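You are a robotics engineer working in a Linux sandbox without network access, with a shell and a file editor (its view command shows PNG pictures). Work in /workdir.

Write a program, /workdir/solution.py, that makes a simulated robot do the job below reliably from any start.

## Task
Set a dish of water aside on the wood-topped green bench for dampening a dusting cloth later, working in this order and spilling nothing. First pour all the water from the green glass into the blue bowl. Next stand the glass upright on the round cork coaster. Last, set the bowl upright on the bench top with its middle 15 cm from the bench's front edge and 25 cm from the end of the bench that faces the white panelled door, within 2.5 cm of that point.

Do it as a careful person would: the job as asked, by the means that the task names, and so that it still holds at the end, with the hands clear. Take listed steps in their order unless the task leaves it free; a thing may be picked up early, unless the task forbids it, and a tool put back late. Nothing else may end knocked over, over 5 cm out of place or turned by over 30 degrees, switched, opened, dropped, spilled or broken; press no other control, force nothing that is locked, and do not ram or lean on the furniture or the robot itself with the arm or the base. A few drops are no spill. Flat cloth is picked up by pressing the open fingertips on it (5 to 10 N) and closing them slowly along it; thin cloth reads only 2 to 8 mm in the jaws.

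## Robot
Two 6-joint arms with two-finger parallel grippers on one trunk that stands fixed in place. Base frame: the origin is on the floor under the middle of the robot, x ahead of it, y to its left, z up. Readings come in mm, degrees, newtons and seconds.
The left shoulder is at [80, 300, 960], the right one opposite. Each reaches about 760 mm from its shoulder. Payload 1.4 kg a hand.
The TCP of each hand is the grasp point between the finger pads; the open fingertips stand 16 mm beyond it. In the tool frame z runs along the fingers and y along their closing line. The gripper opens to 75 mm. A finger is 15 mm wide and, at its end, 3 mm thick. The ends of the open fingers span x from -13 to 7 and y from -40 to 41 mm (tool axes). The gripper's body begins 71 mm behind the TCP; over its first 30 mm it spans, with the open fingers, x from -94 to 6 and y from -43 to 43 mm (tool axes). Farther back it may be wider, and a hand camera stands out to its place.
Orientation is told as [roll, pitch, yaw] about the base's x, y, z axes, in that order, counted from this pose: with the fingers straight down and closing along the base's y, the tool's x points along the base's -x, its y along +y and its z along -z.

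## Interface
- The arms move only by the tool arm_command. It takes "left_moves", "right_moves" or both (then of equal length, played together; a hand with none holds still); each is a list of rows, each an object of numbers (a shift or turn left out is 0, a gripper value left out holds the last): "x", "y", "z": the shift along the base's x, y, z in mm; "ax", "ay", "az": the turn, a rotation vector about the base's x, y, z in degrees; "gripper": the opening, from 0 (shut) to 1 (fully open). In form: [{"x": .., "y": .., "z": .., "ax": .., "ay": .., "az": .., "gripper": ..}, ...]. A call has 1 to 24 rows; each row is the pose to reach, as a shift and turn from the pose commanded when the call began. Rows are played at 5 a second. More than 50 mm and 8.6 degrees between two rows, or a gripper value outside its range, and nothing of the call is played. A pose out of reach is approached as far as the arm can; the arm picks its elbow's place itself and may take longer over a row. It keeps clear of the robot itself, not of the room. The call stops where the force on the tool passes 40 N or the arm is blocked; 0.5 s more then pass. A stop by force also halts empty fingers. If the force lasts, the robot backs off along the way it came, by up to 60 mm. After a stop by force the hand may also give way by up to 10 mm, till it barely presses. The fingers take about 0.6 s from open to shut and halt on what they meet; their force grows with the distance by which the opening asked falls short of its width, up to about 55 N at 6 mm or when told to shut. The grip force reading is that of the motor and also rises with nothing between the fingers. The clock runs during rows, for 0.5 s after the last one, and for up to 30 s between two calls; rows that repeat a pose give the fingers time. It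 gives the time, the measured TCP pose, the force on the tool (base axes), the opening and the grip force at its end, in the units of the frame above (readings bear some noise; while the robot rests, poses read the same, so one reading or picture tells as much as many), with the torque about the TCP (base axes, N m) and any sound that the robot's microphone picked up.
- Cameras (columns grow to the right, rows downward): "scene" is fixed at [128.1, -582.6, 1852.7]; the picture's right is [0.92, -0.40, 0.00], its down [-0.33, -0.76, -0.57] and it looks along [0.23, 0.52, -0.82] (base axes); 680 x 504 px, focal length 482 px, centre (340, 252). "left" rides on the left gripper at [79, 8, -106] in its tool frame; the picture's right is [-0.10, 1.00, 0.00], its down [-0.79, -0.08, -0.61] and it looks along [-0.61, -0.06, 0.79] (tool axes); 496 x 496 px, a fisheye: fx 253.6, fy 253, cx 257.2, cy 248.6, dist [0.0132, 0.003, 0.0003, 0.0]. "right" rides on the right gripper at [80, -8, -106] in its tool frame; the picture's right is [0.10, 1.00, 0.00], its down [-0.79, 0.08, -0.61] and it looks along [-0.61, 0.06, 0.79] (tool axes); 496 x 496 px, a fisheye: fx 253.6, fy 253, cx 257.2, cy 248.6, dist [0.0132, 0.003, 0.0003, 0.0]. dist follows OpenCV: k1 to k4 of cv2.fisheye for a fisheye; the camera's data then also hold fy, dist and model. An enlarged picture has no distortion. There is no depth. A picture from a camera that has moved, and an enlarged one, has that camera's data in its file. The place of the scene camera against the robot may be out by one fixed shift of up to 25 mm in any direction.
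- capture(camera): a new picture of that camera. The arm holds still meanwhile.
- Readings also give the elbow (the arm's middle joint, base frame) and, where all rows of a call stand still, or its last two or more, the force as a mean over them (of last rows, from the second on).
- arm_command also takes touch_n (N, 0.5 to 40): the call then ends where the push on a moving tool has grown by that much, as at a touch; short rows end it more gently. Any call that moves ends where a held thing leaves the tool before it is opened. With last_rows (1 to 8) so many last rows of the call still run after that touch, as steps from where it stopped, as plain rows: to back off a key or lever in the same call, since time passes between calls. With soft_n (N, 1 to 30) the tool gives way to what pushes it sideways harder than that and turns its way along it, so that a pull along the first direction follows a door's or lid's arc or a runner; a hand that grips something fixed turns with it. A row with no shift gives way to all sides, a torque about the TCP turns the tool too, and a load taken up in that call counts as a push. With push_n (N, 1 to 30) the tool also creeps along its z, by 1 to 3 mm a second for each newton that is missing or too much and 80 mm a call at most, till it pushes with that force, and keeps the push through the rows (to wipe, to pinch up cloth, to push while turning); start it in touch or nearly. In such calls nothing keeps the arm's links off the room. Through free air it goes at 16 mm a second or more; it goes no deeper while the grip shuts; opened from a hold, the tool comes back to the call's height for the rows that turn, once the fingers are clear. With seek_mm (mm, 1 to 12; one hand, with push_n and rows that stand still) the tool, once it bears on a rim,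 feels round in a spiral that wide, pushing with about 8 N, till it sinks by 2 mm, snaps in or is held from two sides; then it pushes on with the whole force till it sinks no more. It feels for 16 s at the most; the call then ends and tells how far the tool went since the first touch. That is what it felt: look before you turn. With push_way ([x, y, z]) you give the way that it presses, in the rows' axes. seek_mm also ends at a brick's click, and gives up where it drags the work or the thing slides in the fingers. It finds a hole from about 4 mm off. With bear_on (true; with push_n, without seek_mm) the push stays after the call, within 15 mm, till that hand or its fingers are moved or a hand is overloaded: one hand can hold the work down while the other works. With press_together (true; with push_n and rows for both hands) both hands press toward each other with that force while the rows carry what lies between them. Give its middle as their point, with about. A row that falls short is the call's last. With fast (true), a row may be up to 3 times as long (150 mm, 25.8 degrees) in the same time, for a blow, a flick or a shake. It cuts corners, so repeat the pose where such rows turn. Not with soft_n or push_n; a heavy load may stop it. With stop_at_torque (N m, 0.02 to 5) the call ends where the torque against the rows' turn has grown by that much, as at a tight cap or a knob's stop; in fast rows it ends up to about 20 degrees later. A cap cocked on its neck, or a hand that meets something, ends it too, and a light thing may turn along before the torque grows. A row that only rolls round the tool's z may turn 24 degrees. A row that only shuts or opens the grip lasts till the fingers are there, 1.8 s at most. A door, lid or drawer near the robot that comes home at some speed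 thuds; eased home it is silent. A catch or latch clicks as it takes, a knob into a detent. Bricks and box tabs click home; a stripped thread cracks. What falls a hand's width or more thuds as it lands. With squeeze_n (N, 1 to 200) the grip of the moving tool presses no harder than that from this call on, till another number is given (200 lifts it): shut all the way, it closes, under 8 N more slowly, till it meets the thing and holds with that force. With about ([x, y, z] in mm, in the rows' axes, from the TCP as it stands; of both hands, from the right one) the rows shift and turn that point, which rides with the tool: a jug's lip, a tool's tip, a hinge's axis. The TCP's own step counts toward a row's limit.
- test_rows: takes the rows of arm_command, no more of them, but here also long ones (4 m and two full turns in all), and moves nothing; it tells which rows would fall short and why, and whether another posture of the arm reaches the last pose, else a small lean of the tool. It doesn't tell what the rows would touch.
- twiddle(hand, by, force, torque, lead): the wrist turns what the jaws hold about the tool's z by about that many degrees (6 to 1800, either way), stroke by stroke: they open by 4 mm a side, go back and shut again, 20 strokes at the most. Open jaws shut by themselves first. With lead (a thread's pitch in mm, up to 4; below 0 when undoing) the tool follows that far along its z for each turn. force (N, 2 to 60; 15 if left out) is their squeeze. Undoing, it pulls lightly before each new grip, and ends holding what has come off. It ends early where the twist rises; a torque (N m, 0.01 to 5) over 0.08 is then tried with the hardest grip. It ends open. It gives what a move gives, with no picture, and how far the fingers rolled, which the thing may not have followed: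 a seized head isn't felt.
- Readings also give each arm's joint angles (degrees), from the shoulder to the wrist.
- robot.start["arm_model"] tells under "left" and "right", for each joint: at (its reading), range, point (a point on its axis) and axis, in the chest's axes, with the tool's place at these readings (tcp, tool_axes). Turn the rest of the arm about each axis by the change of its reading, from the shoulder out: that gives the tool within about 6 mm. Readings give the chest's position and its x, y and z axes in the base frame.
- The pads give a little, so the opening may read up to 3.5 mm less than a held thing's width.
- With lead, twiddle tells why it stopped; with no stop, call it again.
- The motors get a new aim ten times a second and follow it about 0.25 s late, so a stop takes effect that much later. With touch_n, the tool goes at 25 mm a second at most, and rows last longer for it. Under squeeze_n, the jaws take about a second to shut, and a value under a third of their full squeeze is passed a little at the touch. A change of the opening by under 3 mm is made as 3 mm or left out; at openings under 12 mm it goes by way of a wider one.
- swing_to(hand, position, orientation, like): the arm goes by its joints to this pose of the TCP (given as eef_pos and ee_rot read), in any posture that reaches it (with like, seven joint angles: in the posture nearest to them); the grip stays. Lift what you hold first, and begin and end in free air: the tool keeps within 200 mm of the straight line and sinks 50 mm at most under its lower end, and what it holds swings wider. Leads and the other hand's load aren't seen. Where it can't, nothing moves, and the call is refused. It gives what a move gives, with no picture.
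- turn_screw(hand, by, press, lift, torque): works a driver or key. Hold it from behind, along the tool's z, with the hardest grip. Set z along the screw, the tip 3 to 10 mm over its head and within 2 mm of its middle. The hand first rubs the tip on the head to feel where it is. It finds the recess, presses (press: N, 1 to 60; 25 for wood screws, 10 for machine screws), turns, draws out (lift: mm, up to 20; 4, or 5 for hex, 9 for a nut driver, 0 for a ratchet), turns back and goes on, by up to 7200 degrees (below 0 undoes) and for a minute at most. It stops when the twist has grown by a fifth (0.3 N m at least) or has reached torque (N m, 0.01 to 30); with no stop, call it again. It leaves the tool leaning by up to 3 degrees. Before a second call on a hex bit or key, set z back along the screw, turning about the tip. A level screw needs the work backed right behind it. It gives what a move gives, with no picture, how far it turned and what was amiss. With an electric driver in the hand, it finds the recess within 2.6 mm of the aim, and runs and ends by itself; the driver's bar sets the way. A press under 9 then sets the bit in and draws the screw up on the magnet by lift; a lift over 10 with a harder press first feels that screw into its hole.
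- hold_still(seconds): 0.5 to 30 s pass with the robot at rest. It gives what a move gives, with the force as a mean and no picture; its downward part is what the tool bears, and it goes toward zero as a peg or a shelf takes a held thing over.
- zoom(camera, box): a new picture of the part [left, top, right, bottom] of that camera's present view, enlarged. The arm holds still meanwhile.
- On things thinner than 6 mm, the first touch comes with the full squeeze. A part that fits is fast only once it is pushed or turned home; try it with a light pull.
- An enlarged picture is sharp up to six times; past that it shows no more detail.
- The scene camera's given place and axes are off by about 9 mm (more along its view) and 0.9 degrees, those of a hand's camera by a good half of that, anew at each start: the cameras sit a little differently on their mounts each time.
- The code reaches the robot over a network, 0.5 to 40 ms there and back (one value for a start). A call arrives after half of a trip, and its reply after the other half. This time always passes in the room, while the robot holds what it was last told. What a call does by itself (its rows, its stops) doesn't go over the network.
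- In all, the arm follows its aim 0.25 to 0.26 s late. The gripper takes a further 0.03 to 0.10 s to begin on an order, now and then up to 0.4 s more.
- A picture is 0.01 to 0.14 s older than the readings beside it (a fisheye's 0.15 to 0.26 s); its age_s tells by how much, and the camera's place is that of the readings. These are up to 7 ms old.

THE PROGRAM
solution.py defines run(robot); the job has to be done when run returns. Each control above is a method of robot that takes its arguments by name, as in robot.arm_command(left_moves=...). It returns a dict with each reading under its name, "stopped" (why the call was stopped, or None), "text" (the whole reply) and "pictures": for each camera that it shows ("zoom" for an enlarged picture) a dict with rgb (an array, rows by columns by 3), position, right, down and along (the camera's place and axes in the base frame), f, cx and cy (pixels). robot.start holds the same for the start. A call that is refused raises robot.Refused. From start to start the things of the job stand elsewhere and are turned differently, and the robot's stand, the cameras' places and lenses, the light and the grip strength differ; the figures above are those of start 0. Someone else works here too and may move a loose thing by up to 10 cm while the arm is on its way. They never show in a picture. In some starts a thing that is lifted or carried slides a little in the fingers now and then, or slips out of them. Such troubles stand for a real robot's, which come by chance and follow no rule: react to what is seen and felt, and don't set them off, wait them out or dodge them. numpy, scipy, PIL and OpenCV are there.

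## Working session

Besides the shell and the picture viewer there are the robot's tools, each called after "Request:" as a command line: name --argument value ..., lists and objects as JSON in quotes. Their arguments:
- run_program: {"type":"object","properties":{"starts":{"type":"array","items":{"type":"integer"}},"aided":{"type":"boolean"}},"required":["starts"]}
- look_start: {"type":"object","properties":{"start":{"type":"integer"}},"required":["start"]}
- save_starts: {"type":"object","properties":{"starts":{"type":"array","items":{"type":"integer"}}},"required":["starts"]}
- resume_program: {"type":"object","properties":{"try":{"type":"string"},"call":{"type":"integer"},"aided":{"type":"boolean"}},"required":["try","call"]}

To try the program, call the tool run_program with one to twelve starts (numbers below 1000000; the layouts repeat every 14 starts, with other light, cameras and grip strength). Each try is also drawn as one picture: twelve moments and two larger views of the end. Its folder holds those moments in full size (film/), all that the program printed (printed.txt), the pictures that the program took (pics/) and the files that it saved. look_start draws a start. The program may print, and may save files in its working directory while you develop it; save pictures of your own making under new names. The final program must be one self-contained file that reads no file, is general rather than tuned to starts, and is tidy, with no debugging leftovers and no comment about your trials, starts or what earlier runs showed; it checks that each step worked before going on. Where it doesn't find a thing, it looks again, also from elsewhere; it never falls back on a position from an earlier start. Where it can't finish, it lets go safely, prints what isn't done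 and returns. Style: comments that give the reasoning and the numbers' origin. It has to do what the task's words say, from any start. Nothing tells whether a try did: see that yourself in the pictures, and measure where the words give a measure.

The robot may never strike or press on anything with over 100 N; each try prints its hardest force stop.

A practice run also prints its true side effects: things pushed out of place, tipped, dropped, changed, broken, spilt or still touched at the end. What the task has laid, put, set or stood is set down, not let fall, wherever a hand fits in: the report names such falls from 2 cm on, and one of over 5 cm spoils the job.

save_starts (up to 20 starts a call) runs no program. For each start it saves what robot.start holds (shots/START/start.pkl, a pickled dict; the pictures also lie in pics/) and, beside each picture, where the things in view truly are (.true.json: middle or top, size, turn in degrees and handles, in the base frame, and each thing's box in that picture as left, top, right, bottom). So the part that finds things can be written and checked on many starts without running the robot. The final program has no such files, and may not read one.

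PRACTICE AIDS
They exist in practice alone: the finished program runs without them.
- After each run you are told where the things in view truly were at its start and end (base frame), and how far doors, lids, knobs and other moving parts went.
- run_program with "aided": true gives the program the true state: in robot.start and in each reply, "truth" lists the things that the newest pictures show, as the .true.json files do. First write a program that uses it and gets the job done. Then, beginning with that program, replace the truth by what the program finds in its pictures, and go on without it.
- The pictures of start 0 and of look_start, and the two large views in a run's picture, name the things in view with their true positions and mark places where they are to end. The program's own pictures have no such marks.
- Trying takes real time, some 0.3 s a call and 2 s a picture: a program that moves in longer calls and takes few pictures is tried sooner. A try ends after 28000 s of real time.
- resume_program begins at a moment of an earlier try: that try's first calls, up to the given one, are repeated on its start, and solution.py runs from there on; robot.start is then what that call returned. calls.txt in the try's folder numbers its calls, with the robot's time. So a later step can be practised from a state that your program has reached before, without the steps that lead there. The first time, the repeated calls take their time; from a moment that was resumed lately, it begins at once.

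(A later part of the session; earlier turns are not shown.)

```bash
cd /workdir && sed -n 1,330p src/c_sight.py
```

```text
# ---------------------------------------------------------------- what things look like

# The bench frame has its origin on the top at the front corner by the door, x to the wall and y
# along the front edge. The robot faces the bench, with the door to its right. Sizes of the
# furniture and of the things are measured from their outlines in pictures.
BENCH_HEIGHT, BENCH_DEPTH, BENCH_SLAB = 900.0, 576.5, 30.0
WORK_LENGTH = 1150.0  # of the bench from the door end that is within the arms' reach
PRESS = np.array([[(180, 962, 0), (550, 1105, 22)],  # the can press that is fixed to it: corners of its board,
                  [(208, 987, 0), (550, 1085, 112)],  # its body
                  [(440, 987, 0), (550, 1085, 600)]], float)  # and its lever

# Straight stretches of an open finger's outline as its hand's camera sees it, tool frame.
FINGER_EDGES = np.array([[(-33.4, 37.5, -21.7), (-12.0, 37.5, 9.8)],
                         [(6.5, 39.9, 12.9), (6.5, 43.5, -7.6)],
                         [(6.5, 46.0, -16.3), (6.5, 56.6, -41.7)]])

# A tint is a set of weights on log red, green and blue that gives more inside an outline than
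# outside it, and the pixels by which the blurred edge then reads too far in.
WOOD_TINT, FINGER_TINT = ((1.0, -1.0, 0.0), 0.4), ((-0.1, -0.1, -0.1), 0.0)
STRIPE = 11.0  # wider than the pale band round the bowl, which must not pass for its rim


class Thing:
    """A round thing, given as rings of (radius, height)."""

    def __init__(self, name, rings, tint, widths=None):
        self.name, self.rings, self.tint = name, np.array(rings, float), tint
        self.widths = widths  # the least and the most that the fingers read when they hold it
        self.radius, self.height = self.rings.max(0)
        self.flat = self.height < 10
        self.holder = None  # the arm in whose tool frame its pose is kept, else the base frame
        self.rest = np.eye(3)  # its axes in that frame, but for a small estimated tilt
        self.known = False
        self.seen = self.missed = False  # in the last look: found; place in plain view but empty

    @property
    def lost(self):
        return self.missed and not self.seen

    def fits(self, width):
        return self.widths[0] < width < self.widths[1]

    def surface(self, count):
        return np.concatenate([radius * circle(count) + height * UP for radius, height in self.rings])

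    def rim_points(self, feet, eye):
        """For many standing places at once, 24 points round the outline and the way out of it at each."""
        middles = feet + self.height / 2 * UP
        ray = unit(middles - eye)[:, None]
        side = unit(np.cross(ray, UP) + 1e-9)
        turns = circle(12) @ about(2, 15).T
        out = turns[:, :1] * side + turns[:, 1:2] * np.cross(side, ray)
        radial = out * [1, 1, 0]
        rings = self.rings[np.argmax(out[..., 2:] * self.rings[:, 1] + norm(radial)[..., None] * self.rings[:, 0], -1)]
        points = feet[:, None] + rings[..., 1:] * UP + rings[..., :1] * unit(radial)
        points, out = (np.concatenate([a, (a + np.roll(a, 1, 1)) / 2], 1)
                       for a in (points, unit(radial if self.flat else out)))
        if self.flat:
            points = feet[:, None] + self.radius * unit(out) + self.height * UP
        return points, unit(out)

    def outline(self, eye, count=48):
        """Points evenly spread along the outline seen from eye, and its direction there; own frame."""
        points = self.surface(72)
        ahead = unit(points.mean(0) - eye)
        side = unit(np.cross(ahead, UP) + 1e-9)
        depth = np.maximum((points - eye) @ ahead, 1.0)
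        flat = (points - eye) @ np.transpose([side, np.cross(ahead, side)]) / depth[:, None]
        hull = cv2.convexHull((1000 * flat).astype(np.float32), returnPoints=False)[:, 0]
        following = np.roll(hull, -1)
        done = np.r_[0, np.cumsum(norm(flat[following] - flat[hull]))]
        part, k = np.modf(np.interp((np.arange(count) + 0.5) / count * done[-1], done, np.arange(len(done))))
        start, end = points[hull[k.astype(int)]], points[following[k.astype(int)]]
        return start + part[:, None] * (end - start), end - start


def outward(rays, directions, middle):
    """Unit vectors across an outline and across the rays to it, away from the body's middle."""
    normals = unit(np.cross(directions, rays))
    return -normals * np.sign(normals @ middle)[:, None]


def colour_maps(logs, wood):
    """How much each pixel looks like each thing, 0 to 1.

    Hues are log ratios counted from those of the bench's wood, which takes out the camera's
    colour cast. As (green/red, blue/green) they are about: glass (0.5, 0), bowl (0.55, 0.75),
    the can's print (1, 0.4), its lid and all that is grey (0.25, 0.35), cupboard (0.37, 0.3).
    Cork is barely yellower than the wood, but brighter, and is told by the step at its rim.
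    """
    green, blue = logs[..., 1] - logs[..., 0] - wood[0], logs[..., 2] - logs[..., 1] - wood[1]
    return {"bench": ramp(green, 0.16, 0.06),
            "glass": ramp(green - blue, 0.1, 0.25) * ramp(blue, 0.32, 0.2),
            "bowl": ramp(blue, 0.42, 0.58) * ramp(green, 0.1, 0.3),
            "can": ramp(blue, 0.15, 0.25) * ramp(blue, 0.6, 0.5) * (0.8 + 0.2 * ramp(green, 0.45, 0.7)),
            "coaster": (logs[..., 1] + 2 * np.clip(green, -0.1, 0.08)) / 0.15}


class View:
    """One picture, with its lens."""

    def __init__(self, camera, picture, wood=None):
        self.camera = camera
        self.origin = np.array(picture["position"], float)
        self.axes = Rotation.from_matrix(np.transpose([picture[k] for k in ("right", "down", "along")])).as_matrix()
        self.focus = np.array([picture["f"], picture.get("fy", picture["f"])])
        self.centre = np.array([picture["cx"], picture["cy"]])
        self.bend = picture["dist"] if picture.get("model") == "fisheye" else None
        # The blur takes out the grain, and the 4 keeps the logarithms of dark pixels tame.
        self.colour = cv2.GaussianBlur(picture["rgb"].astype(np.float32), (0, 0), 0.7) + 4
        if self.bend is not None:
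            rows, columns = np.indices(self.colour.shape[:2])
            self.colour[np.hypot(columns - self.centre[0], rows - self.centre[1]) > 280] = np.nan  # unlit corners
        logs = np.log(self.colour)
        if wood is None:  # the bench is the reddest wide surface in the room
            hues = np.diff(logs[np.isfinite(logs[..., 0])], axis=-1)
            wood = np.median(hues[hues[:, 0] < np.percentile(hues[:, 0], 4) + 0.06], 0).astype(np.float32)
        self.wood = wood
        self.maps = colour_maps(logs, wood)

    def pixels(self, rays):
        across, depth = rays[..., :2], rays[..., 2:]
        if self.bend is None:
            return self.centre + self.focus * across / np.maximum(depth, 1e-3 * norm(rays)[..., None])
        radius = norm(across)[..., None] + 1e-12
        angle = np.arctan2(radius, depth)
        return self.centre + self.focus * across / radius * angle * np.polyval([*self.bend[::-1], 1], angle ** 2)

    def sample(self, image, rays):
        """Values of an image along rays given as a table; NaN outside the picture."""
        return cv2.remap(image, self.pixels(rays).astype(np.float32), None, cv2.INTER_LINEAR,
                         borderMode=cv2.BORDER_CONSTANT, borderValue=(np.nan,) * 4)

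    def edges(self, rays, normals, spans, tint, gap):
        """Pixels outward along each normal to where the tint steps down, not to come back within
        a gap of so many pixels; NaN where it doesn't."""
        half, more = int(2 * spans.max()) + 7, int(2 * gap)
        offsets = np.arange(-half, half + 1 + more) / 2
        angles = offsets[:, None] / self.focus[0]
        colours = self.sample(self.colour, rays[:, None] * np.cos(angles) + normals[:, None] * np.sin(angles))
        values = np.log(colours) @ tint[0]
        beyond = np.fmax.reduce(sliding_window_view(values[:, 10:-2], more + 1, 1), -1)
        places = offsets[6:2 * half - 5]
        steps = np.nan_to_num(values[:, 2:len(places) + 2] - beyond)
        nearness = np.exp(-(places / spans[:, None]) ** 2) * (np.abs(places) <= spans[:, None])
        rows, best = np.arange(len(rays)), np.argmax(steps * nearness, 1)
        # Colours mix linearly across a blurred edge, so the share of the inner one places it finely.
        window = colours[rows[:, None], best[:, None] + np.arange(13)]
        window = window - window[:, -1:]
        share = np.sum(window * window[:, :1], -1) / (np.sum(window[:, :1] ** 2, -1) + 1e-6)
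        found = places[best] + (np.clip(share, 0, 1).sum(1) - 6.5) / 2 + tint[1]
        return np.where(steps[rows, best] > 0.07, found, np.nan)


# ---------------------------------------------------------------- where things are

class Belief:
    """A joint Gaussian estimate of named groups of numbers."""

    def __init__(self):
        self.mean, self.cov, self.index = np.zeros(0), np.zeros((0, 0)), {}

    def copy(self):
        twin = Belief()
        twin.mean, twin.cov, twin.index = self.mean.copy(), self.cov.copy(), self.index
        return twin

    def reset(self, name, mean, sigma):
        if name not in self.index:
            self.index[name] = np.arange(len(sigma)) + len(self.mean)
            self.mean, self.cov = np.pad(self.mean, (0, len(sigma))), np.pad(self.cov, (0, len(sigma)))
        i = self.index[name]
        self.mean[i] = mean
        self.cov[i] = self.cov[:, i] = 0
        self.blur(name, sigma)

    def blur(self, name, sigma):
        """Allow for changes: one spread for each number, or rows of numbers that change together."""
        changes = np.diag(sigma) if np.ndim(sigma) == 1 else sigma
        self.cov[np.ix_(self.index[name], self.index[name])] += changes.T @ changes

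    def given(self, slopes, values, weights):
        """The estimate after measurements values = slopes @ numbers, and how badly they fit it."""
        known = np.linalg.inv(self.cov)
        surprise = values - slopes @ self.mean
        after = self.copy()
        after.cov = np.linalg.inv(known + (slopes.T * weights) @ slopes)
        step = after.cov @ (slopes.T @ (weights * surprise))
        after.mean += step
        return after, step @ known @ step + weights @ (surprise - slopes @ step) ** 2


# Spreads of a thing's foot (x, y, z) and tilt (two angles): as a search places it, and of a change.
STANDING_FOUND, STANDING_MOVED = np.array([6, 6, 0.3, 0.05, 0.05]), np.array([50, 50, 0.3, 0.05, 0.05])
HELD_FOUND = np.array([2, 3, 2, 1.5, 1.5])
OUTLINE_BIAS = 1.0  # pixels


class World:
    """Keeps one estimate of the bench, the things, the cameras' mounts and the arms' errors.

    An arm's readings are off by some degrees in each joint and by a shift of the whole arm.
    The bench's edges and the things' outlines, seen from several postures, tell these errors,
    and the fingers' outlines tell how each camera sits on its hand.
    """

    def __init__(self, link, arms):
        self.link, self.arms = link, {arm.name: arm for arm in arms}
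        self.glass = Thing("glass", [(27.7, -1), (33.9, 131)], ((-1.0, 1.4, -0.4), 0.9), (56, 69))
        self.bowl = Thing("bowl", [(29, 0), (42, 12), (54, 22), (57, 32), (65.2, 63)],
                          ((-0.8, 0.0, 0.3), 0.5), (1.5, 16))
        self.can = Thing("can", [(31.6, 7), (32.7, 105), (26.7, 123)], ((-1.0, 1.0, 0.0), 0.0))
        self.coaster = Thing("coaster", [(48, 5.5)], ((-1.0, 2.0, 0.0), 0.5))
        self.things = [self.glass, self.bowl, self.can, self.coaster]
        self.front_known = self.end_known = False
        self.wood, self.mounts, self.last_q = {}, {}, {}
        self.belief = Belief()
        # Till it is seen, the bench is taken to be as near as can be: just beyond hands that hang below its top.
        fingertips = np.array([arm.pose[0] for arm in arms])
        front = np.max(fingertips[fingertips[:, 2] < BENCH_HEIGHT, 0] + 40, initial=300)
        self.belief.reset("bench", (front, -450, 0), (200, 200, 1))  # front, end, yaw
        self.belief.reset("scene", 0, (15, 15, 15, 0.8, 0.8, 0.8))  # shift, turn
        for arm in arms:
            (tcp, axes), view = arm.pose, View(arm.name, link.robot.start["pictures"][arm.name])
            self.mounts[arm.name] = (view.origin - tcp) @ axes, axes.T @ view.axes
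            self.last_q[arm.name] = arm.q
            self.belief.reset(arm.name, 0, (0.7, 0.6, 0.7, 3, 2, 2.5, 12, 6, 5))  # joints, shift
            self.belief.reset(arm.name + " camera", 0, (5, 5, 5, 0.4, 0.4, 0.4))
        for thing in self.things:
            self.belief.reset(thing.name, 0, STANDING_MOVED)

    # Frames are (origin, axes), worked out for the estimate or for a whole table of its variants.

    def numbers(self, name, state=None):
        return (self.belief.mean if state is None else state)[..., self.belief.index[name]]

    def frame(self, body, state=None):
        """Of the bench, a tool or a thing."""
        numbers = self.numbers(body if isinstance(body, str) else body.name, state)
        if body == "bench":
            return numbers * [1, 1, 0] + BENCH_HEIGHT * UP, about(2, numbers[..., 2])
        if isinstance(body, Arm):
            posture = Posture(body.side, body.q + numbers[..., :6], numbers[..., 6:])
            return posture.tcp, posture.axes
        foot, axes = self.own_pose(body, state)
        if body.holder:
            tcp, tool = self.frame(body.holder, state)
            return tcp + apply(tool, foot), tool @ axes
        return foot, axes

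    def own_pose(self, thing, state=None):
        numbers = self.numbers(thing.name, state)
        return numbers[..., :3], thing.rest @ about(0, numbers[..., 3]) @ about(1, numbers[..., 4])

    def foot(self, thing):
        return self.frame(thing)[0].copy()

    def in_bench(self, points):
        origin, axes = self.frame("bench")
        return (points - origin) @ axes

    def on_bench(self, x, y):
        origin, axes = self.frame("bench")
        return origin + np.multiply.outer(x, axes[:, 0]) + np.multiply.outer(y, axes[:, 1])

    def ground(self, points):
        """The points dropped onto the bench, or onto the coaster where that lies under them."""
        points = np.array(points, float)
        on_coaster = self.coaster.known & (norm((points - self.foot(self.coaster))[..., :2]) < self.coaster.radius)
        points[..., 2] = BENCH_HEIGHT + self.coaster.height * on_coaster
        return points

    def camera(self, view, state=None):
        if view.camera == "scene":
            numbers = self.numbers("scene", state)
            return view.origin + numbers[..., :3], turn(numbers[..., 3:]) @ view.axes
        numbers = self.numbers(view.camera + " camera", state)
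        (tcp, tool), (place, axes) = self.frame(self.arms[view.camera], state), self.mounts[view.camera]
        return tcp + apply(tool, place + numbers[..., :3]), tool @ turn(numbers[..., 3:]) @ axes

    def rays(self, view, points):
        origin, axes = self.camera(view)
        return (points - origin) @ axes

    def attach(self, thing, arm, spin):
        """From now on the thing rides with this arm's tool; its own x now heads toward spin."""
        foot, (tcp, tool) = self.foot(thing), self.frame(arm)
        thing.holder, thing.rest = arm, tool.T @ about(2, spin)
        self.belief.reset(thing.name, np.r_[(foot - tcp) @ tool, 0, 0], HELD_FOUND)

    def slips(self, thing):
        """How a held thing may creep between two looks: by 2.5 degrees about the pads, and by a mm or two."""
        foot, rest = self.own_pose(thing)
        swivel = 2.5 * np.r_[np.radians([foot[2], 0, -foot[0]]), rest[1, :2]]
        return np.array([swivel, np.r_[2 * rest[:, 2], 0, 0], *np.diag([1, 0.3, 1, 0.3, 0.3])])

    def detach(self, thing):
        """From now on the thing stands where it is."""
        foot = self.ground(self.foot(thing))
        thing.holder, thing.rest = None, np.eye(3)
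        self.belief.reset(thing.name, np.r_[foot, 0, 0], STANDING_FOUND)

    def look(self, *cameras):
        """Take a picture with each camera and bring the estimate up to date."""
        for thing in self.things:
            thing.seen = thing.missed = False
            if thing.holder:
                self.belief.blur(thing.name, self.slips(thing))
        for arm in self.arms.values():
            # Play and bending change the errors a little from one posture to the next.
            change = min(np.abs(arm.q - self.last_q[arm.name]).max() / 30, 1) ** 0.5
            self.belief.blur(arm.name, change * np.array([0.1, 0.1, 0.1, 0.5, 0.5, 0.5, 0.5, 0.5, 0.5]))
            self.last_q[arm.name] = arm.q
        for camera in cameras:
            view = View(camera, self.link.call("capture", camera=camera)["pictures"][camera], self.wood.get(camera))
            self.wood[camera] = view.wood
            self.study(view)
        for arm in self.arms.values():
            arm.offset, arm.shift = np.split(self.numbers(arm.name), [6])

    def study(self, view):
        if not self.front_known:
            self.front_known = view.camera == "scene" and self.find_bench_edge(view, 0)
            if not self.front_known:
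                return
        for thing in self.things:  # blur and contrast make a whole outline read too wide or too narrow
            self.belief.reset(thing.name + " outline", 0, [OUTLINE_BIAS])
        prior = self.belief.copy()
        self.fit(view, [], prior)
```

```bash
cd /workdir && sed -n 331,600p src/c_sight.py
```

```text
        if not self.end_known and self.find_bench_edge(view, 1):
            self.end_known = True
            prior.mean[prior.index["bench"][1]] = self.numbers("bench")[1]
        new = [thing for thing in self.things if not thing.known]
        found = [thing for thing in self.things if self.search(view, thing, prior)]

        def loosened(things):
            belief = prior.copy()
            for thing in things:
                belief.blur(thing.name, 4 * self.slips(thing) if thing.holder else STANDING_MOVED)
            return belief

        while True:
            # Every thing is first fitted as if it had been moved, so that a move cannot mislead the
            # fit. Then only those count as moved that the picture cannot be explained without:
            # chance lowers the misfit by 15 less than once in a hundred times.
            measured, support = self.fit(view, found, loosened(found))
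            moved = [thing for thing in found if thing in new]
            while len(moved) < len(found):
                misfit = {thing: loosened(moved + [thing]).given(*measured)[1] for thing in found if thing not in moved}
                suspect = min(misfit, key=misfit.get)
                if loosened(moved).given(*measured)[1] - misfit[suspect] < 15:
                    break
                moved.append(suspect)
            self.stats = support, list(moved)  #DEV
            # A new place is believed only where half the outline lies on the picture's edges; of a
            # held thing, the hand hides much.
            doubtful = [thing for thing in moved if support[thing] < (0.3 if thing.holder else 0.5)]
            if not doubtful:
                break
            for thing in doubtful:
                found.remove(thing)
                thing.known = thing not in new
        self.belief = loosened(moved).given(*measured)[0]
        self.fit(view, found, loosened(moved), slacks=[0])
        for thing in found:
            thing.seen = True
            if not (thing.holder or thing.flat):
                self.belief.mean[self.belief.index[thing.name][:3]] = self.ground(self.foot(thing))

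    def find_bench_edge(self, view, which):
        """Scan for the front edge (0) or the end (1): the line with wood on its inner side only."""
        shifts = np.arange(-300, 300, 5.0)[:, None]
        along = np.arange(30, (WORK_LENGTH, BENCH_DEPTH - 100)[which], 10.0)
        depths, sides = self.depths(view), []
        for inward in (15, -20):
            place = (shifts + inward, along)
            rays = self.rays(view, self.on_bench(*np.broadcast_arrays(*(place[::-1] if which else place))))
            sides.append(np.where(view.sample(depths, rays) > norm(rays), view.sample(view.maps["bench"], rays), np.nan))
        # The arms may hide most of it, but the 150 mm asked for are more than a thing is wide.
        steps = sides[0] - sides[1]
        score = np.nansum(steps, 1) / np.maximum(np.isfinite(steps).sum(1), 30)
        if score.max() < 0.5:
            return False
        numbers = self.numbers("bench")
        numbers[which] += shifts[score > 0.9 * score.max()].mean()
        self.belief.mean[self.belief.index["bench"]] = numbers
        return True

    def depths(self, view, but=None):
        """For each pixel, how far away the robot or a thing other than but hides what lies behind."""
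        outlines = []
        for arm in self.arms.values():
            middles, radii = Posture(arm.side, arm.q + self.numbers(arm.name)[:6], self.numbers(arm.name)[6:]).balls(arm.width)
            own = arm.name == view.camera
            rays, radii = self.rays(view, middles[:GRIPPER_BALLS if own else None]), radii[:GRIPPER_BALLS if own else None]
            ahead = unit(rays)[:, None]
            side = unit(np.cross(ahead, [0.1, 1, 0]))
            rims = circle(12)[:, :1] * side + circle(12)[:, 1:2] * np.cross(ahead, side)
            outlines += zip(norm(rays) * (not own), rays[:, None] + rims * (radii[:, None, None] + 3 * (not own)))
        for thing in self.things:
            if thing.known and thing is not but and not thing.flat:
                rays = self.rays(view, placed(*self.frame(thing), thing.surface(16) * [1.08, 1.08, 1.03]))
                outlines.append((norm(rays.mean(0)), rays))
        if but is self.bowl and not but.holder:  # the press is as blue, so what lies before it is left out too
            for low, high in PRESS[1:]:
                points = grid(*np.linspace(low - 15, high + 15, 4).T)
                outlines.append((0, self.rays(view, placed(*self.frame("bench"), points))))
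        depths = np.full(view.colour.shape[:2], 1e4, np.float32)
        for depth, rays in sorted(outlines, key=lambda outline: -outline[0]):
            if unit(rays)[:, 2].min() > -0.2:
                cv2.fillConvexPoly(depths, cv2.convexHull(view.pixels(rays).round().astype(np.int32)), depth)
        return depths

    def likeness(self, view, thing, feet, depths):
        """For each place, the step in the thing's colour across its outline, and the share of it in view."""
        eye = self.camera(view)[0]
        points, out = thing.rim_points(feet, eye)
        distance = norm(feet + thing.height / 2 * UP - eye)[:, None]

        def colour(outward):
            rays = self.rays(view, points + outward * out)
            return np.where(view.sample(depths, rays) > distance, view.sample(view.maps[thing.name], rays), np.nan)

        # Inside it is tried at two depths, since one may fall on a stripe or a highlight.
        steps = np.clip(colour(-4) - colour(4) if thing.flat else np.fmax(colour(-6), colour(-17)) - colour(8), -1, 1)
        share = np.isfinite(steps).mean(1)
        # A small visible part proves little, however well it fits.
        return np.nansum(steps, 1) / steps.shape[1] / np.maximum(share, 0.8 if thing.flat else 0.6), share

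    def search(self, view, thing, prior):
        """Try the thing at all places where it may be by now, and start its fit from the best."""
        if thing.holder:
            if thing.holder.name == view.camera:
                self.search_in_hand(view, thing, prior)
            return True
        foot, eye = self.foot(thing), self.camera(view)[0]
        if thing.known and norm(eye - foot) > 300 + 1.5 * (eye - foot)[2]:
            return False  # from low down and far off, a pixel's error would pass for a move
        if thing is self.can and eye[2] < BENCH_HEIGHT + thing.height + 30:
            return False  # its grey top doesn't show against the walls
        pitch = 4 if thing.flat else 8
        if thing.known:  # someone may move it by 100 mm, and the view may be off by some more
            offsets = grid(*[np.arange(-128, 129, pitch)] * 2)
            feet = foot + np.pad(offsets[norm(offsets) <= 128], ((0, 0), (0, 1)))
        else:
            feet = self.on_bench(*grid(np.arange(20, BENCH_DEPTH - 20, pitch), np.arange(20, WORK_LENGTH, pitch)).T)
        places = self.in_bench(feet)
        feet = feet[(places[:, 0] > 10) & (to_box(places, PRESS[0]) > thing.rings[0, 0] - 8)]
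        if not len(feet):
            return False
        if not thing.flat:
            feet = self.ground(feet)
        depths = self.depths(view, thing)
        score, share = np.concatenate([self.likeness(view, thing, feet[k:k + 4000], depths)
                                       for k in range(0, len(feet), 4000)], 1)
        if thing.flat:  # from low down or far off it is a mere line that the wood's grain can mimic
            steep = (eye - feet)[:, 2] / norm(eye - feet)
            clear = (steep > 0.3) & (steep * view.focus[0] * 2 * thing.radius / norm(eye - feet) > 14)
            score, share = score * clear, share * clear
        self.debug = (feet, score, share)  #DEV
        # A thing in plain view scores 0.7 to 1, chance patterns up to 0.6. At its old place less
        # will do, and the better that place fits, or the less of it shows, the more another needs.
        distance = norm(feet - foot)
        best, stay, same = np.argmax(score), np.argmax(score - 9 * (distance > 20)), np.argmin(distance)
        shown = share[same] if thing.known else 0
        thing.missed |= shown > 0.7 and score[stay] < 0.25
        if score[best] < 0.5 + 0.45 * max(score[stay] * thing.known, (1 - shown) / 2):
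            best = stay
            if not thing.known or score[stay] < 0.4:
                return False
        if thing.known and score[same] > 0.88 * score[best]:
            self.belief.blur(thing.name, STANDING_FOUND / 2)
            return True
        near = (score > 0.9 * score[best]) & (norm(feet - feet[best]) < 30)
        self.belief.reset(thing.name, np.r_[feet[near, :2].mean(0), feet[best, 2], 0, 0], STANDING_FOUND)
        if thing.known:
            prior.mean[prior.index[thing.name][2]] = feet[best, 2]
        else:
            prior.reset(thing.name, self.numbers(thing.name), STANDING_FOUND)
        thing.known = True
        return True

    def search_in_hand(self, view, thing, prior):
        """Between two flat pads a thing can slide any way along them, and swivel."""
        foot, rest = self.own_pose(thing)
        (eye, camera), (tcp, tool) = self.camera(view), self.frame(thing.holder)
        eye, camera = (eye - tcp) @ tool, tool.T @ camera
        slides, swivels = grid(np.arange(-36, 37, 4), [0], np.arange(-36, 37, 4)), np.arange(-20, 21, 4)
        slides = slides[norm(slides) < 38]
        gap, depths = STRIPE * view.focus[0] / norm(eye), self.depths(view, thing)
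        scores = []
        for swivel in swivels:
            origin, axes = about(1, swivel) @ foot - eye, about(1, swivel) @ rest
            points, directions = thing.outline(-origin @ axes, 32)
            rays = unit(placed(origin + slides, axes, points)) @ camera
            middle = origin + axes[:, 2] * thing.height / 2
            normals = outward(placed(origin, axes, points), directions @ axes.T, middle) @ camera
            offsets = view.edges(np.vstack(rays), np.tile(normals, (len(slides), 1)), np.array([6.0]), thing.tint, gap)
            # An edge with the thing's own colour beyond it, such as the water line, is not its outline.
            beyond = np.nan_to_num(view.sample(view.maps[thing.name], rays + 8 / view.focus[0] * normals))
            hits = np.nan_to_num(np.exp(-(offsets.reshape(beyond.shape) / 5) ** 2)) * (1 - beyond)
            hits[~(view.sample(depths, rays) > 0)] = 0.5  # what is out of sight speaks neither for nor against
            scores.append(hits.mean(1))
        change = np.hypot(norm(slides), swivels[:, None])
        scores = np.array(scores) - 0.001 * change  # if alike, the least change wins
        swivel, slide = np.unravel_index(np.argmax(scores), scores.shape)
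        self.tried = slides[slide], swivels[swivel], scores.max(), scores[change < 7.5].max()  #DEV
        # A small change is left to the fit. A long slide of the glass shows at its two ends alone
        # and gains about 0.16 over that; chance gains up to 0.05.
        if scores.max() < max(scores[change < 7.5].max() + 0.08, 0.5):
            return
        turned = about(1, swivels[swivel])
        tilt = turned @ rest[:, 2] @ thing.rest
        angles = -math.degrees(math.atan2(tilt[1], tilt[2])), math.degrees(math.asin(tilt[0]))
        for belief in (self.belief, prior):
            belief.reset(thing.name, np.r_[turned @ foot + slides[slide], angles], HELD_FOUND)
        prior.blur(thing.name, self.slips(thing))

    def outlines(self, view, things):
        """Edges to look for: body, points and directions in its frame, a point inside it, tint."""
        eye = self.camera(view)[0]
        over = self.in_bench(eye)
        # An edge that the camera sees from outside the bench shows the slab's lower rim.
        front, end = -BENCH_SLAB * (over[0] < 0), -BENCH_SLAB * (over[1] < 0)
        first = 20 if self.end_known else 250
        lines = [((0, first, front), (0, WORK_LENGTH, front))]
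        if self.end_known:
            lines.append(((20, 0, end), (BENCH_DEPTH - 100, 0, end)))
        if view.camera != "scene":  # from above, a shelf hides the back edge
            lines.append(((BENCH_DEPTH, first, 0), (BENCH_DEPTH, 900, 0)))
        for start, stop in np.array(lines, float):
            yield "bench", np.linspace(start, stop, 40), stop - start, np.array([BENCH_DEPTH / 2, 500, 0]), WOOD_TINT
        arm = self.arms.get(view.camera)
        if arm and arm.width > JAW_MM - 0.3 and not any(thing.holder for thing in self.things):
            for mirror in ([1, 1, 1], [1, -1, 1]):
                starts, stops = FINGER_EDGES[:, 0] * mirror, FINGER_EDGES[:, 1] * mirror
                yield (arm, np.linspace(starts, stops, 6).reshape(-1, 3), np.tile(stops - starts, (6, 1)),
                       np.array([-8.0, 44, -25]) * mirror, FINGER_TINT)
        for thing in things:
            foot, axes = self.frame(thing)
            yield (thing, *thing.outline((eye - foot) @ axes), thing.rings[:, 1].mean() * UP, thing.tint)

    def fit(self, view, things, prior, slacks=(12, 8, 4, 2, 0)):
        """Pull the outlines onto the picture's edges, searching only as far as the estimate is unsure.

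        Gives the measurements, and for each outline the share of it that has an edge close by.
        """
        depths = {body: self.depths(view, body) for body in ["bench"] + things}
        support = {}
        self.edges = {}  #DEV
        for slack in slacks:  # pixels by which an edge may lie off without being taken for a stray one
            mean = self.belief.mean
            variants = np.vstack([mean, mean + 1e-3 * np.eye(len(mean))])
            eyes, cameras = self.camera(view, variants)
            found = []
            for body, points, directions, inside, tint in self.outlines(view, things):
                origins, axes = self.frame(body, variants)
                origins, axes = apply(cameras.transpose(0, 2, 1), origins - eyes), cameras.transpose(0, 2, 1) @ axes
                rays = placed(origins, axes, points)
                distance, middle, rays = norm(rays[0]), origins[0] + axes[0] @ inside, unit(rays)
                normals = outward(rays[0], directions @ axes[0].T, middle)
                slopes = np.sum((rays[1:] - rays[0]) * normals, -1).T * view.focus[0] / 1e-3
                bias = self.belief.index[body.name + " outline"] if body in things else []
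                slopes[:, bias] = 1
                unsure = np.sqrt(np.sum(slopes @ self.belief.cov * slopes, 1))
                gap = STRIPE * view.focus[0] / distance.min() * (body is self.bowl)
                offsets = view.edges(rays[0], normals, np.clip(3 * unsure, 3, 40), tint, gap) - mean[bias].sum()
                use = np.isfinite(offsets)
                if not isinstance(body, Arm):
                    use &= view.sample(depths[body], rays[:1])[0] > (distance if body == "bench" else norm(middle))
                # An edge is good to half a pixel and half a millimetre, but to several near the
                # bowl's foot, where the glaze mirrors the wood. Neighbours err alike, so a whole
                # outline counts as eight points.
                rough = 0.5 + 4 * (body is self.bowl) * ramp(points[:, 2], 35, 15)
                scatter = np.hypot(0.5, rough * view.focus[0] / distance)
                support[body] = np.mean(use & (np.abs(offsets) < 2.5 * scatter))
                scatter = np.maximum(scatter, np.minimum(unsure, slack))
                found.append(np.c_[slopes, offsets + slopes @ mean, scatter, np.full(len(use), 8 / len(use))][use])
                self.edges[len(found)] = (body, rays[0][use], normals[use], offsets[use], points[use])  #DEV
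            found = np.vstack(found)
            slopes, (values, scatter, worth) = found[:, :-3], found[:, -3:].T
            for _ in range(4):  # stray edges lose their say
                weights = worth / (scatter ** 2 + (values - slopes @ self.belief.mean) ** 2 / 2)
                weights *= weights * scatter ** 2 / worth
                self.belief = prior.given(slopes, values, weights)[0]
        return (slopes, values, weights), support
```

```bash
cd /workdir && cat src/d_plan.py dev/devlog.py dev/shift.py
```

```text
# ---------------------------------------------------------------- where the arms can go

# What is built into the room, as boxes (low corner, high corner) in the bench frame.
BENCH_BOX = np.array([(0, 0, -900), (BENCH_DEPTH, 3000, 0)])
FIXTURES = np.array([*PRESS, [(70, 1195, 0), (560, 3000, 80)],  # the tools beyond the press
                     [(BENCH_DEPTH, -900, -900), (900, 3000, 900)]])  # the wall
TRUNK_BOX = np.array([(-200, -450, 0), (145, 450, 895)])
MAST = np.array([-30.0, 0.0, 900.0]), 45.0, 1000.0  # foot, radius, height

THINGS_HEIGHT = 140.0  # over the tallest loose thing, the glass on the coaster
CARRY_HEIGHT = 22.0  # low, so that a thing that slips comes to no harm
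STANDOFF = 80.0  # the open fingertips are then 30 mm clear of the glass
SPINS = np.arange(-170.0, 180.0, 10.0)

# The pour: tilt, and the lip's distance short of the bowl's middle and its height over the bench.
# The glass keeps 13 mm off the bowl's rim, and the lip is well inside that rim from 35 degrees on,
# before even a glass filled to 25 mm under its rim runs. At 112 degrees it drains completely.
POUR = np.array([(0, 88, 153), (18, 58, 143), (35, 36, 128), (60, 28, 108), (90, 22, 96), (112, 18, 96)], float)


class Grip:
    """How a thing sits in a hand: its foot and its axes in the tool frame."""

    def __init__(self, arm, thing, foot, rest):
        self.arm, self.thing, self.foot, self.rest = arm, thing, foot, rest
        self.dip = math.degrees(math.asin(-rest[2, 2]))

    def joints(self, feet, spin, back=0.0, tilt=np.eye(3)):
        """With the thing at feet, turned by spin and then tilted, and the tool drawn back by a shift in its frame."""
        tool = tilt @ about(2, spin) @ self.rest.T
        return self.arm.joints_for(feet + apply(tool, back - self.foot), tool)

    def pouring(self, bowl, azimuth, spin, extra, tilts):
        """Joints at these tilts of a pour toward an azimuth, extra mm higher than the lowest."""
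        short, height = (np.interp(tilts, POUR[:, 0], POUR[:, k])[..., None] for k in (1, 2))
        lips = bowl - short * heading(azimuth) + (height + np.expand_dims(extra * ramp(tilts, 0, 60), -1)) * UP
        tilt = about(2, azimuth) @ about(1, tilts) @ about(2, -azimuth)
        feet = lips - apply(tilt, self.thing.radius * heading(azimuth) + self.thing.height * UP)
        return self.joints(feet, spin, tilt=tilt)

    def skin(self):
        """Points all over the thing, tool frame."""
        heights = np.linspace(*self.thing.rings[[0, -1], 1], 6)
        radii = np.interp(heights, self.thing.rings[:, 1], self.thing.rings[:, 0])
        return placed(self.foot, self.rest, np.concatenate([r * circle(12) + h * UP for r, h in zip(radii, heights)]))


def side_grips(arm, glass):
    """The flatter the hand, the farther it reaches, but the higher it must hold to keep its camera off the bench."""
    for dip, height in ((5, 104), (10, 95), (15, 86), (22, 80), (30, 80), (40, 84), (55, 95)):
        rest = tool_axes(0, dip).T
        yield Grip(arm, glass, rest @ (-height * UP), rest)


def rim_grips(arm, bowl):
    """One finger inside and one outside, flat on the wall (which leans 16 degrees), 14 mm under the rim."""
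    for dip in (80, 65, 50, 38):
        for side in (1, -1):
            rest = (about(0, -16 * side) @ tool_axes(0, dip)).T
            yield Grip(arm, bowl, rest @ -np.array([0, 59.0 * side, 49.0]), rest)


def merit_of(room, paths):
    """Room counts, the more the scarcer it is, and a wrist that is swung or rolled far counts against."""
    swing, roll = np.abs(paths[..., 4:]).max(1).T
    return 12 * np.log(np.maximum(room, 1)) - (swing / 30) ** 2 - (roll / 70) ** 2


def best(options):
    return options[0][0] if options else -np.inf


class Planner:
    """Chooses grips, pours and ways by the room that they leave."""

    def __init__(self, world):
        self.world = world
        self.random = np.random.default_rng(0)
        self.blind = True  # till the bench has been searched, anything may stand anywhere on it

    def gaps(self, arm, q, held=None, ignore=()):
        """For each joint set, the gap in mm to each obstacle, and last to the joints' limits.

        What is flat or belongs to the robot is well known, and counts as that much farther off.
        """
        q = np.reshape(q, (-1, 6))
        limits = 4 * np.minimum(joint_room(q), 78 - np.abs(q[:, 4]))  # beyond, hand meets wrist
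        able = limits > 0
        posture = arm.posture(q[able])
        middles, radii = posture.balls(JAW_MM)
        hand, upper_arm = middles[:, :HAND_BALLS], middles[:, -4:]
        own = norm(hand[:, :, None] - upper_arm[:, None]) - radii[-4:] - radii[:HAND_BALLS, None]
        gaps = [own.min(-1) + 15, to_box(hand - arm.shift, TRUNK_BOX) - radii[:HAND_BALLS] + 15,
                to_box(self.world.in_bench(middles), BENCH_BOX) - radii + 20]
        if self.blind:
            gaps.append(to_box(self.world.in_bench(middles), BENCH_BOX + THINGS_HEIGHT * UP) - radii)
        if held:
            skin = placed(posture.tcp, posture.axes, held.skin())
            middles, radii = np.concatenate([middles, skin], 1), np.r_[radii, np.zeros(skin.shape[1])]
            gaps.append(to_box(self.world.in_bench(skin), BENCH_BOX) + 25)
            if self.world.coaster not in ignore:  # what slips over its edge would land askew
                apart = norm((posture.tcp + posture.axes @ held.foot - self.world.foot(self.world.coaster))[:, None, :2])
                gaps.append(apart - self.world.coaster.radius - held.thing.rings[0, 0] + 20)
        in_bench = self.world.in_bench(middles)
        gaps += [to_box(in_bench, box) - radii for box in FIXTURES] + [to_post(middles - arm.shift, *MAST) - radii]
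        for thing in self.world.things:
            if thing.known and not thing.holder and thing not in ignore:
                gaps.append(to_post(middles, self.world.foot(thing), thing.radius, thing.height) - radii + 25 * thing.flat)
        for other in self.world.arms.values():
            if other is not arm:
                theirs, sizes = other.posture().balls(JAW_MM)
                gaps.append((cdist(middles.reshape(-1, 3), theirs) - sizes).min(1).reshape(middles.shape[:2]) - radii - 10)
        table = np.full((len(q), len(gaps) + 1), -99.0)
        table[able] = np.column_stack([gap.min(1) for gap in gaps] + [limits[able]])
        return table

    def room(self, arm, q, held=None, ignore=()):
        """The least gap; over 50 mm, more is no better."""
        return np.minimum(self.gaps(arm, q, held, ignore).min(1), 50).reshape(np.shape(q)[:-1])

    def views(self, arm, target):
        """Joint sets, best first, that show the hand's camera a point from nearby, with the hand
        above all things, the arm out of the scene camera's lines of sight to them, and room left
        round the bowl for the other hand."""
        yaw, dip, distance = self.random.uniform((-80, 25, 280), (80, 70, 800), (1500, 3)).T
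        axes = tool_axes(yaw, dip)
        q = arm.joints_for(target - distance[:, None] * axes[..., 2] - axes @ self.world.mounts[arm.name][0], axes)
        good = (self.room(arm, q) > 35) & ~self.low(arm, q)
        q, distance = q[good], distance[good]
        middles, radii = arm.posture(q).balls(JAW_MM)
        merit = -distance / 20 - (q[:, 4] / 20) ** 2
        merit -= 40 * ramp((norm(middles - self.world.foot(self.world.bowl) - 150 * UP) - radii).min(1), 300, 200)
        eye = np.array(self.world.link.robot.start["pictures"]["scene"]["position"])
        for thing in self.world.things:
            if thing.known:
                aside = norm(np.cross(middles - eye, unit(self.world.foot(thing) - eye))) - radii
                merit -= 12 * ramp(aside.min(1), 70, 10)
        return q[np.argsort(-merit)]

    @staticmethod
    def low(arm, q):
        """Whether the hand is down among the things, where one that is moved could get in its way."""
        middles, radii = arm.posture(q).balls(JAW_MM)
        return (middles[..., 2] - radii)[..., :HAND_BALLS].min(-1) < BENCH_HEIGHT + THINGS_HEIGHT + 15

    def free_spot(self, thing, near, margin=0.0):
        """The nearest place where the thing can stand: well on the bench, and clear of the others
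        or, for the glass, wholly on the coaster."""
        world = self.world
        offsets = np.pad(grid(*[np.arange(-200, 201, 5)] * 2), ((0, 0), (0, 1)))
        spots = world.ground(near + offsets[np.argsort(norm(offsets))])
        base = thing.rings[0, 0]
        free = world.in_bench(spots)[:, :2].min(1) > base + 10 + margin / 2
        for other in world.things:
            if other.known and other is not thing:
                apart = norm((spots - world.foot(other))[:, :2]) - other.radius - margin * (not other.flat)
                if other.flat:
                    free &= (apart > base + 3) | (apart < -base) & (thing is world.glass)
                else:
                    free &= apart > thing.radius + 5
        return spots[np.argmax(free)]

    def stands(self, grip, foot):
        """Ways to take or leave the thing at foot, best first: (merit, spin, way out in the tool frame)."""
        spins, steep = grid(SPINS, [angle for angle in (0, 30, 55) if grip.dip + angle < 90]).T
        ways = -about(1, steep)[..., 2]
        q = grip.joints(foot, spins[:, None], np.linspace(0, STANDOFF, 4)[:, None] * ways[:, None])
        lifted = grip.joints(foot + CARRY_HEIGHT * UP, spins)
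        room = np.minimum(self.room(grip.arm, q, ignore=[grip.thing]).min(1),
                          self.room(grip.arm, lifted, grip, [grip.thing, self.world.coaster]) + 10)
        merit = merit_of(room, q) - 0.05 * steep - 0.01 * np.abs(q[:, 0] - grip.arm.q).max(1)
        return [(merit[k], spins[k], ways[k]) for k in np.argsort(-merit) if room[k] > 4]

    def places(self, grip, goal):
        """As stands, with a shift added: at the end of the arm's reach, up to 18 mm short of goal will do."""
        options = []
        for short in (0, 6, 12, 18):
            aside = -short * heading(azimuth_of(goal - grip.arm.posture().shoulder))
            options += [(merit - short, spin, way, aside) for merit, spin, way in self.stands(grip, goal + aside)[:2]]
        return sorted(options, key=lambda option: -option[0])

    def approach(self, arm, thing, later_merit):
        """The grip that also suits what is to follow, with its spin, its way out and a route; or None."""
        foot, options = self.world.foot(thing), []
        for grip in (side_grips if thing is self.world.glass else rim_grips)(arm, thing):
            stands = self.stands(grip, foot)[:3]
            later = later_merit(grip) if stands else -np.inf
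            options += [(merit + later, grip, spin, way) for merit, spin, way in stands if later > -np.inf]
        for _, grip, spin, way in sorted(options, key=lambda option: -option[0])[:8]:
            legs = self.free_route(arm, grip.joints(foot, spin, STANDOFF * way))
            if legs:
                return grip, spin, way, legs
        return None

    def pours(self, grip):
        """Ways to pour, best first: (merit, azimuth, spin, extra height). The hand stays beside the stream."""
        if grip.dip > 50:
            return []  # the lower finger would lie in it
        spins, across, extra = grid(SPINS[::2], (-90, -75, -60, -45, 45, 60, 75, 90), (0, 10, 20)).T
        azimuths, bowl = spins - across, self.world.foot(self.world.bowl)
        q = grip.pouring(bowl, azimuths[:, None], spins[:, None], extra[:, None], np.linspace(0, POUR[-1, 0], 8))
        able = joint_room(q).min(1) > 3
        q, azimuths, spins, extra = q[able], azimuths[able], spins[able], extra[able]
        # The glass's own way past the bowl is set by POUR.
        room = np.minimum(self.room(grip.arm, q, ignore=[grip.thing]),
                          self.room(grip.arm, q, grip, [grip.thing, self.world.bowl])).min(1)
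        far = norm(bowl - 120 * heading(azimuths) - self.world.foot(grip.thing))
        merit = merit_of(room, q) - 0.3 * extra - 0.015 * far
        return [(merit[k], azimuths[k], spins[k], extra[k]) for k in np.argsort(-merit) if room[k] > 10]

    def route(self, arm, start, goal, stops, joints_of, held=None):
        """Shortest clear way from start to goal by way of any of the stops, as joint paths, one a leg.

        Legs are checked only once the shortest way uses them. Near its ends a way may have as
        little room as these have. None if there is no way.
        """
        states = np.vstack([start, goal, stops])
        q = joints_of(states)
        gaps, posture = self.gaps(arm, q, held), arm.posture(q)
        marks = np.hstack([posture.tcp, posture.wrist / 2, posture.axes[..., 0] * 80])
        if gaps[1, -1] <= 0:
            return None

        def leg(a, b, margin):
            path = joints_of(np.linspace(states[a], states[b], int(norm(marks[a] - marks[b]) / 12) + 3))
            tcp = arm.posture(path).tcp
            need = np.minimum(*[gaps[end] - 3 + 0.15 * norm(tcp - posture.tcp[end])[:, None] for end in (0, 1)])
            return path if np.all(self.gaps(arm, path, held) >= np.minimum(need, margin)) else None

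        for margin in (35, 20, 10):
            usable = (gaps.min(1) >= margin) | (np.arange(len(states)) < 2)
            cost = np.where(usable & usable[:, None], cdist(marks, marks) + 50, np.inf)  # a stop costs 50 mm
            legs = {}
            for _ in range(300):
                distances, before = dijkstra(cost, indices=0, return_predecessors=True)
                if not np.isfinite(distances[1]):
                    break
                way = [1]
                while way[0]:
                    way.insert(0, before[way[0]])
                for a, b in zip(way, way[1:]):
                    if (a, b) not in legs:
                        legs[a, b] = leg(a, b, margin)
                    if legs[a, b] is None:
                        cost[a, b] = cost[b, a] = np.inf
                        break
                else:
                    return [legs[pair] for pair in zip(way, way[1:])]
        return None

    def free_route(self, arm, goal):
        """For the empty hand, by its joints."""
        ends = arm.posture(np.array([arm.q, goal]))
        stops = [arm.joints_for(ends.tcp + up * UP - back * ends.axes[..., 2], ends.axes)
                 for up, back in grid((0, 50, 110, 180), (0, 60))[1:]]
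        stops.append(arm.q + self.random.normal((0, -15, 5, -5, 0, 0), 10, (60, 6)))  # drawn in toward the shoulder
        reach, azimuth, height, swing, dip = self.random.uniform((250, -70, 1030, -50, 0), (600, 70, 1330, 50, 80), (120, 5)).T
        tcp = np.array([60, 300 * arm.side, 0]) + reach[:, None] * heading(azimuth) + height[:, None] * UP
        stops.append(arm.joints_for(tcp, tool_axes(azimuth + swing, dip)))
        return self.route(arm, arm.q, goal, np.vstack(stops), lambda q: q)

    def carry_route(self, grip, foot, spin):
        """For a thing held upright; the stops are (x, y, z, spin). Over things only where there is no way round."""
        here, axes = self.world.frame(grip.thing)
        ends = np.array([np.r_[here, azimuth_of(axes[:, 0])], np.r_[foot, spin]])
        for heights in ([CARRY_HEIGHT], [CARRY_HEIGHT, 100, 170]):
            stops = ends[0] + self.random.uniform(0, 1, (150, 1)) * (ends[1] - ends[0])
            stops += self.random.normal(0, (70, 70, 0, 30), (150, 4))
            stops = np.vstack([np.repeat(ends, 8, 0), stops])
            stops[:, 2] = BENCH_HEIGHT + self.random.choice(heights, len(stops))
            over_bench = self.world.in_bench(stops[:, :3])[:, :2].min(1) > grip.thing.radius
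            legs = self.route(grip.arm, *ends, stops[over_bench], lambda s: grip.joints(s[:, :3], s[:, 3]), grip)
            if legs:
                return legs
        return None

import pickle, time
np.set_printoptions(precision=1,suppress=True,linewidth=220)
NAMES={'glass':'water glass','bowl':'stoneware bowl','can':'empty can','coaster':'cork coaster'}
TRUTH={}; CALLS=[]
def log(*a):
    print(len(CALLS)-1,*a,file=open('log.txt','a'))
    if a[0] in ('CHANGED','INTERRUPTED','STOP','placed'): print(len(CALLS)-1,*a)
def describe(job):
    w=job.world; out=''
    for t in w.things:
        if not t.known: out+=f' {t.name[:3]}?'; continue
        f,ax=w.frame(t); out+=f' {t.name[:3]}{"+" if t.seen else "!" if t.missed else "-"}'
        T=TRUTH.get(NAMES[t.name])
        if T and 'centre' in T: out+=str(f+ax[:,2]*{'glass':65,'bowl':31,'can':61,'coaster':3}[t.name]-T['centre']).replace('  ',' ').replace('[ ','[')
        else: out+=str(f.round())
        if t.holder:
            g=job.present_grip(t); out+=' H(h %.1f dip %.1f z %.1f tilt %.1f)'%(-g.foot@g.rest[:,2],g.dip,f[2]-900,angle_between(ax[:,2],UP))
    return out
class Logged:
    def __init__(s,robot):
        s._r=robot; s.start=robot.start; s.Refused=robot.Refused; s.note('start',{},robot.start)
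    def note(s,name,kw,r):
        CALLS.append((name,kw,r))
        for t in r.get('truth') or []: TRUTH[t['name']]=t
        if r.get('stopped'): log('STOP',r['stopped'])
        for l in r.get('text','').split('\n'):
            if any(k in l for k in ('sound','reach','short','thud')): log('TEXT',l[:200])
    def __getattr__(s,name):
        def f(**kw):
            r=getattr(s._r,name)(**kw); s.note(name,kw,r); return r
        return f
_run=run
def run(robot):
    L=Logged(robot); t=time.process_time()
    try: _run(L)
    finally:
        pickle.dump(CALLS,open('log.pkl','wb')); print('cpu %.0f'%(time.process_time()-t),'pictures',sum(c[0]=='capture' for c in CALLS))

PH={}
_look=World.look
def look(self,*cameras):
    t=PH.get('frozen')
    if t and min(norm(a.posture().tcp-self.foot(t)-60*UP) for a in self.arms.values())<PH['dist']:
        log('CHANGED','(unfrozen %s)'%t.name); PH['frozen']=t=None
    _look(self,*cameras)
    if t: t.seen=True
World.look=look
_search=World.search
World.search=lambda self,view,thing,prior: False if PH.get('frozen') is thing else _search(self,view,thing,prior)
_persist=Job.persist
def persist(self,step):
    w=self.world
    if 'rng' not in PH:
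        rng=PH['rng']=np.random.default_rng(int(self.link.robot.start['pictures']['scene']['rgb'].sum()))
        PH['when']={'pour':rng.choice(['glass','glass','bowl','can']),'stand_glass':'coaster','set_bowl':'bowl'}
    name=PH['when'].get(step.__name__); rng=PH['rng']
    if name:
        if PH.get('frozen'): PH['frozen']=None; w.look('scene')
        t=getattr(w,name); real=w.foot(t)
        for _ in range(200):
            p=real+heading(rng.uniform(0,360))*rng.uniform(40,100); b=w.in_bench(p)
            if b[0]<t.radius+10 or to_box(b,PRESS[0])<t.radius+10 or norm(p[:2]-(80,300))>730: continue
            if any(norm((p-w.foot(o))[:2])<t.radius+o.radius+15 for o in w.things if o is not t): continue
            w.belief.mean[w.belief.index[name][:2]]=p[:2]; PH.update(frozen=t,dist=rng.uniform(150,260)); log('CHANGED','(%s believed off by %s till %.0f)'%(name,(p-real)[:2],PH['dist'])); break
    return _persist(self,step)
Job.persist=persist
```

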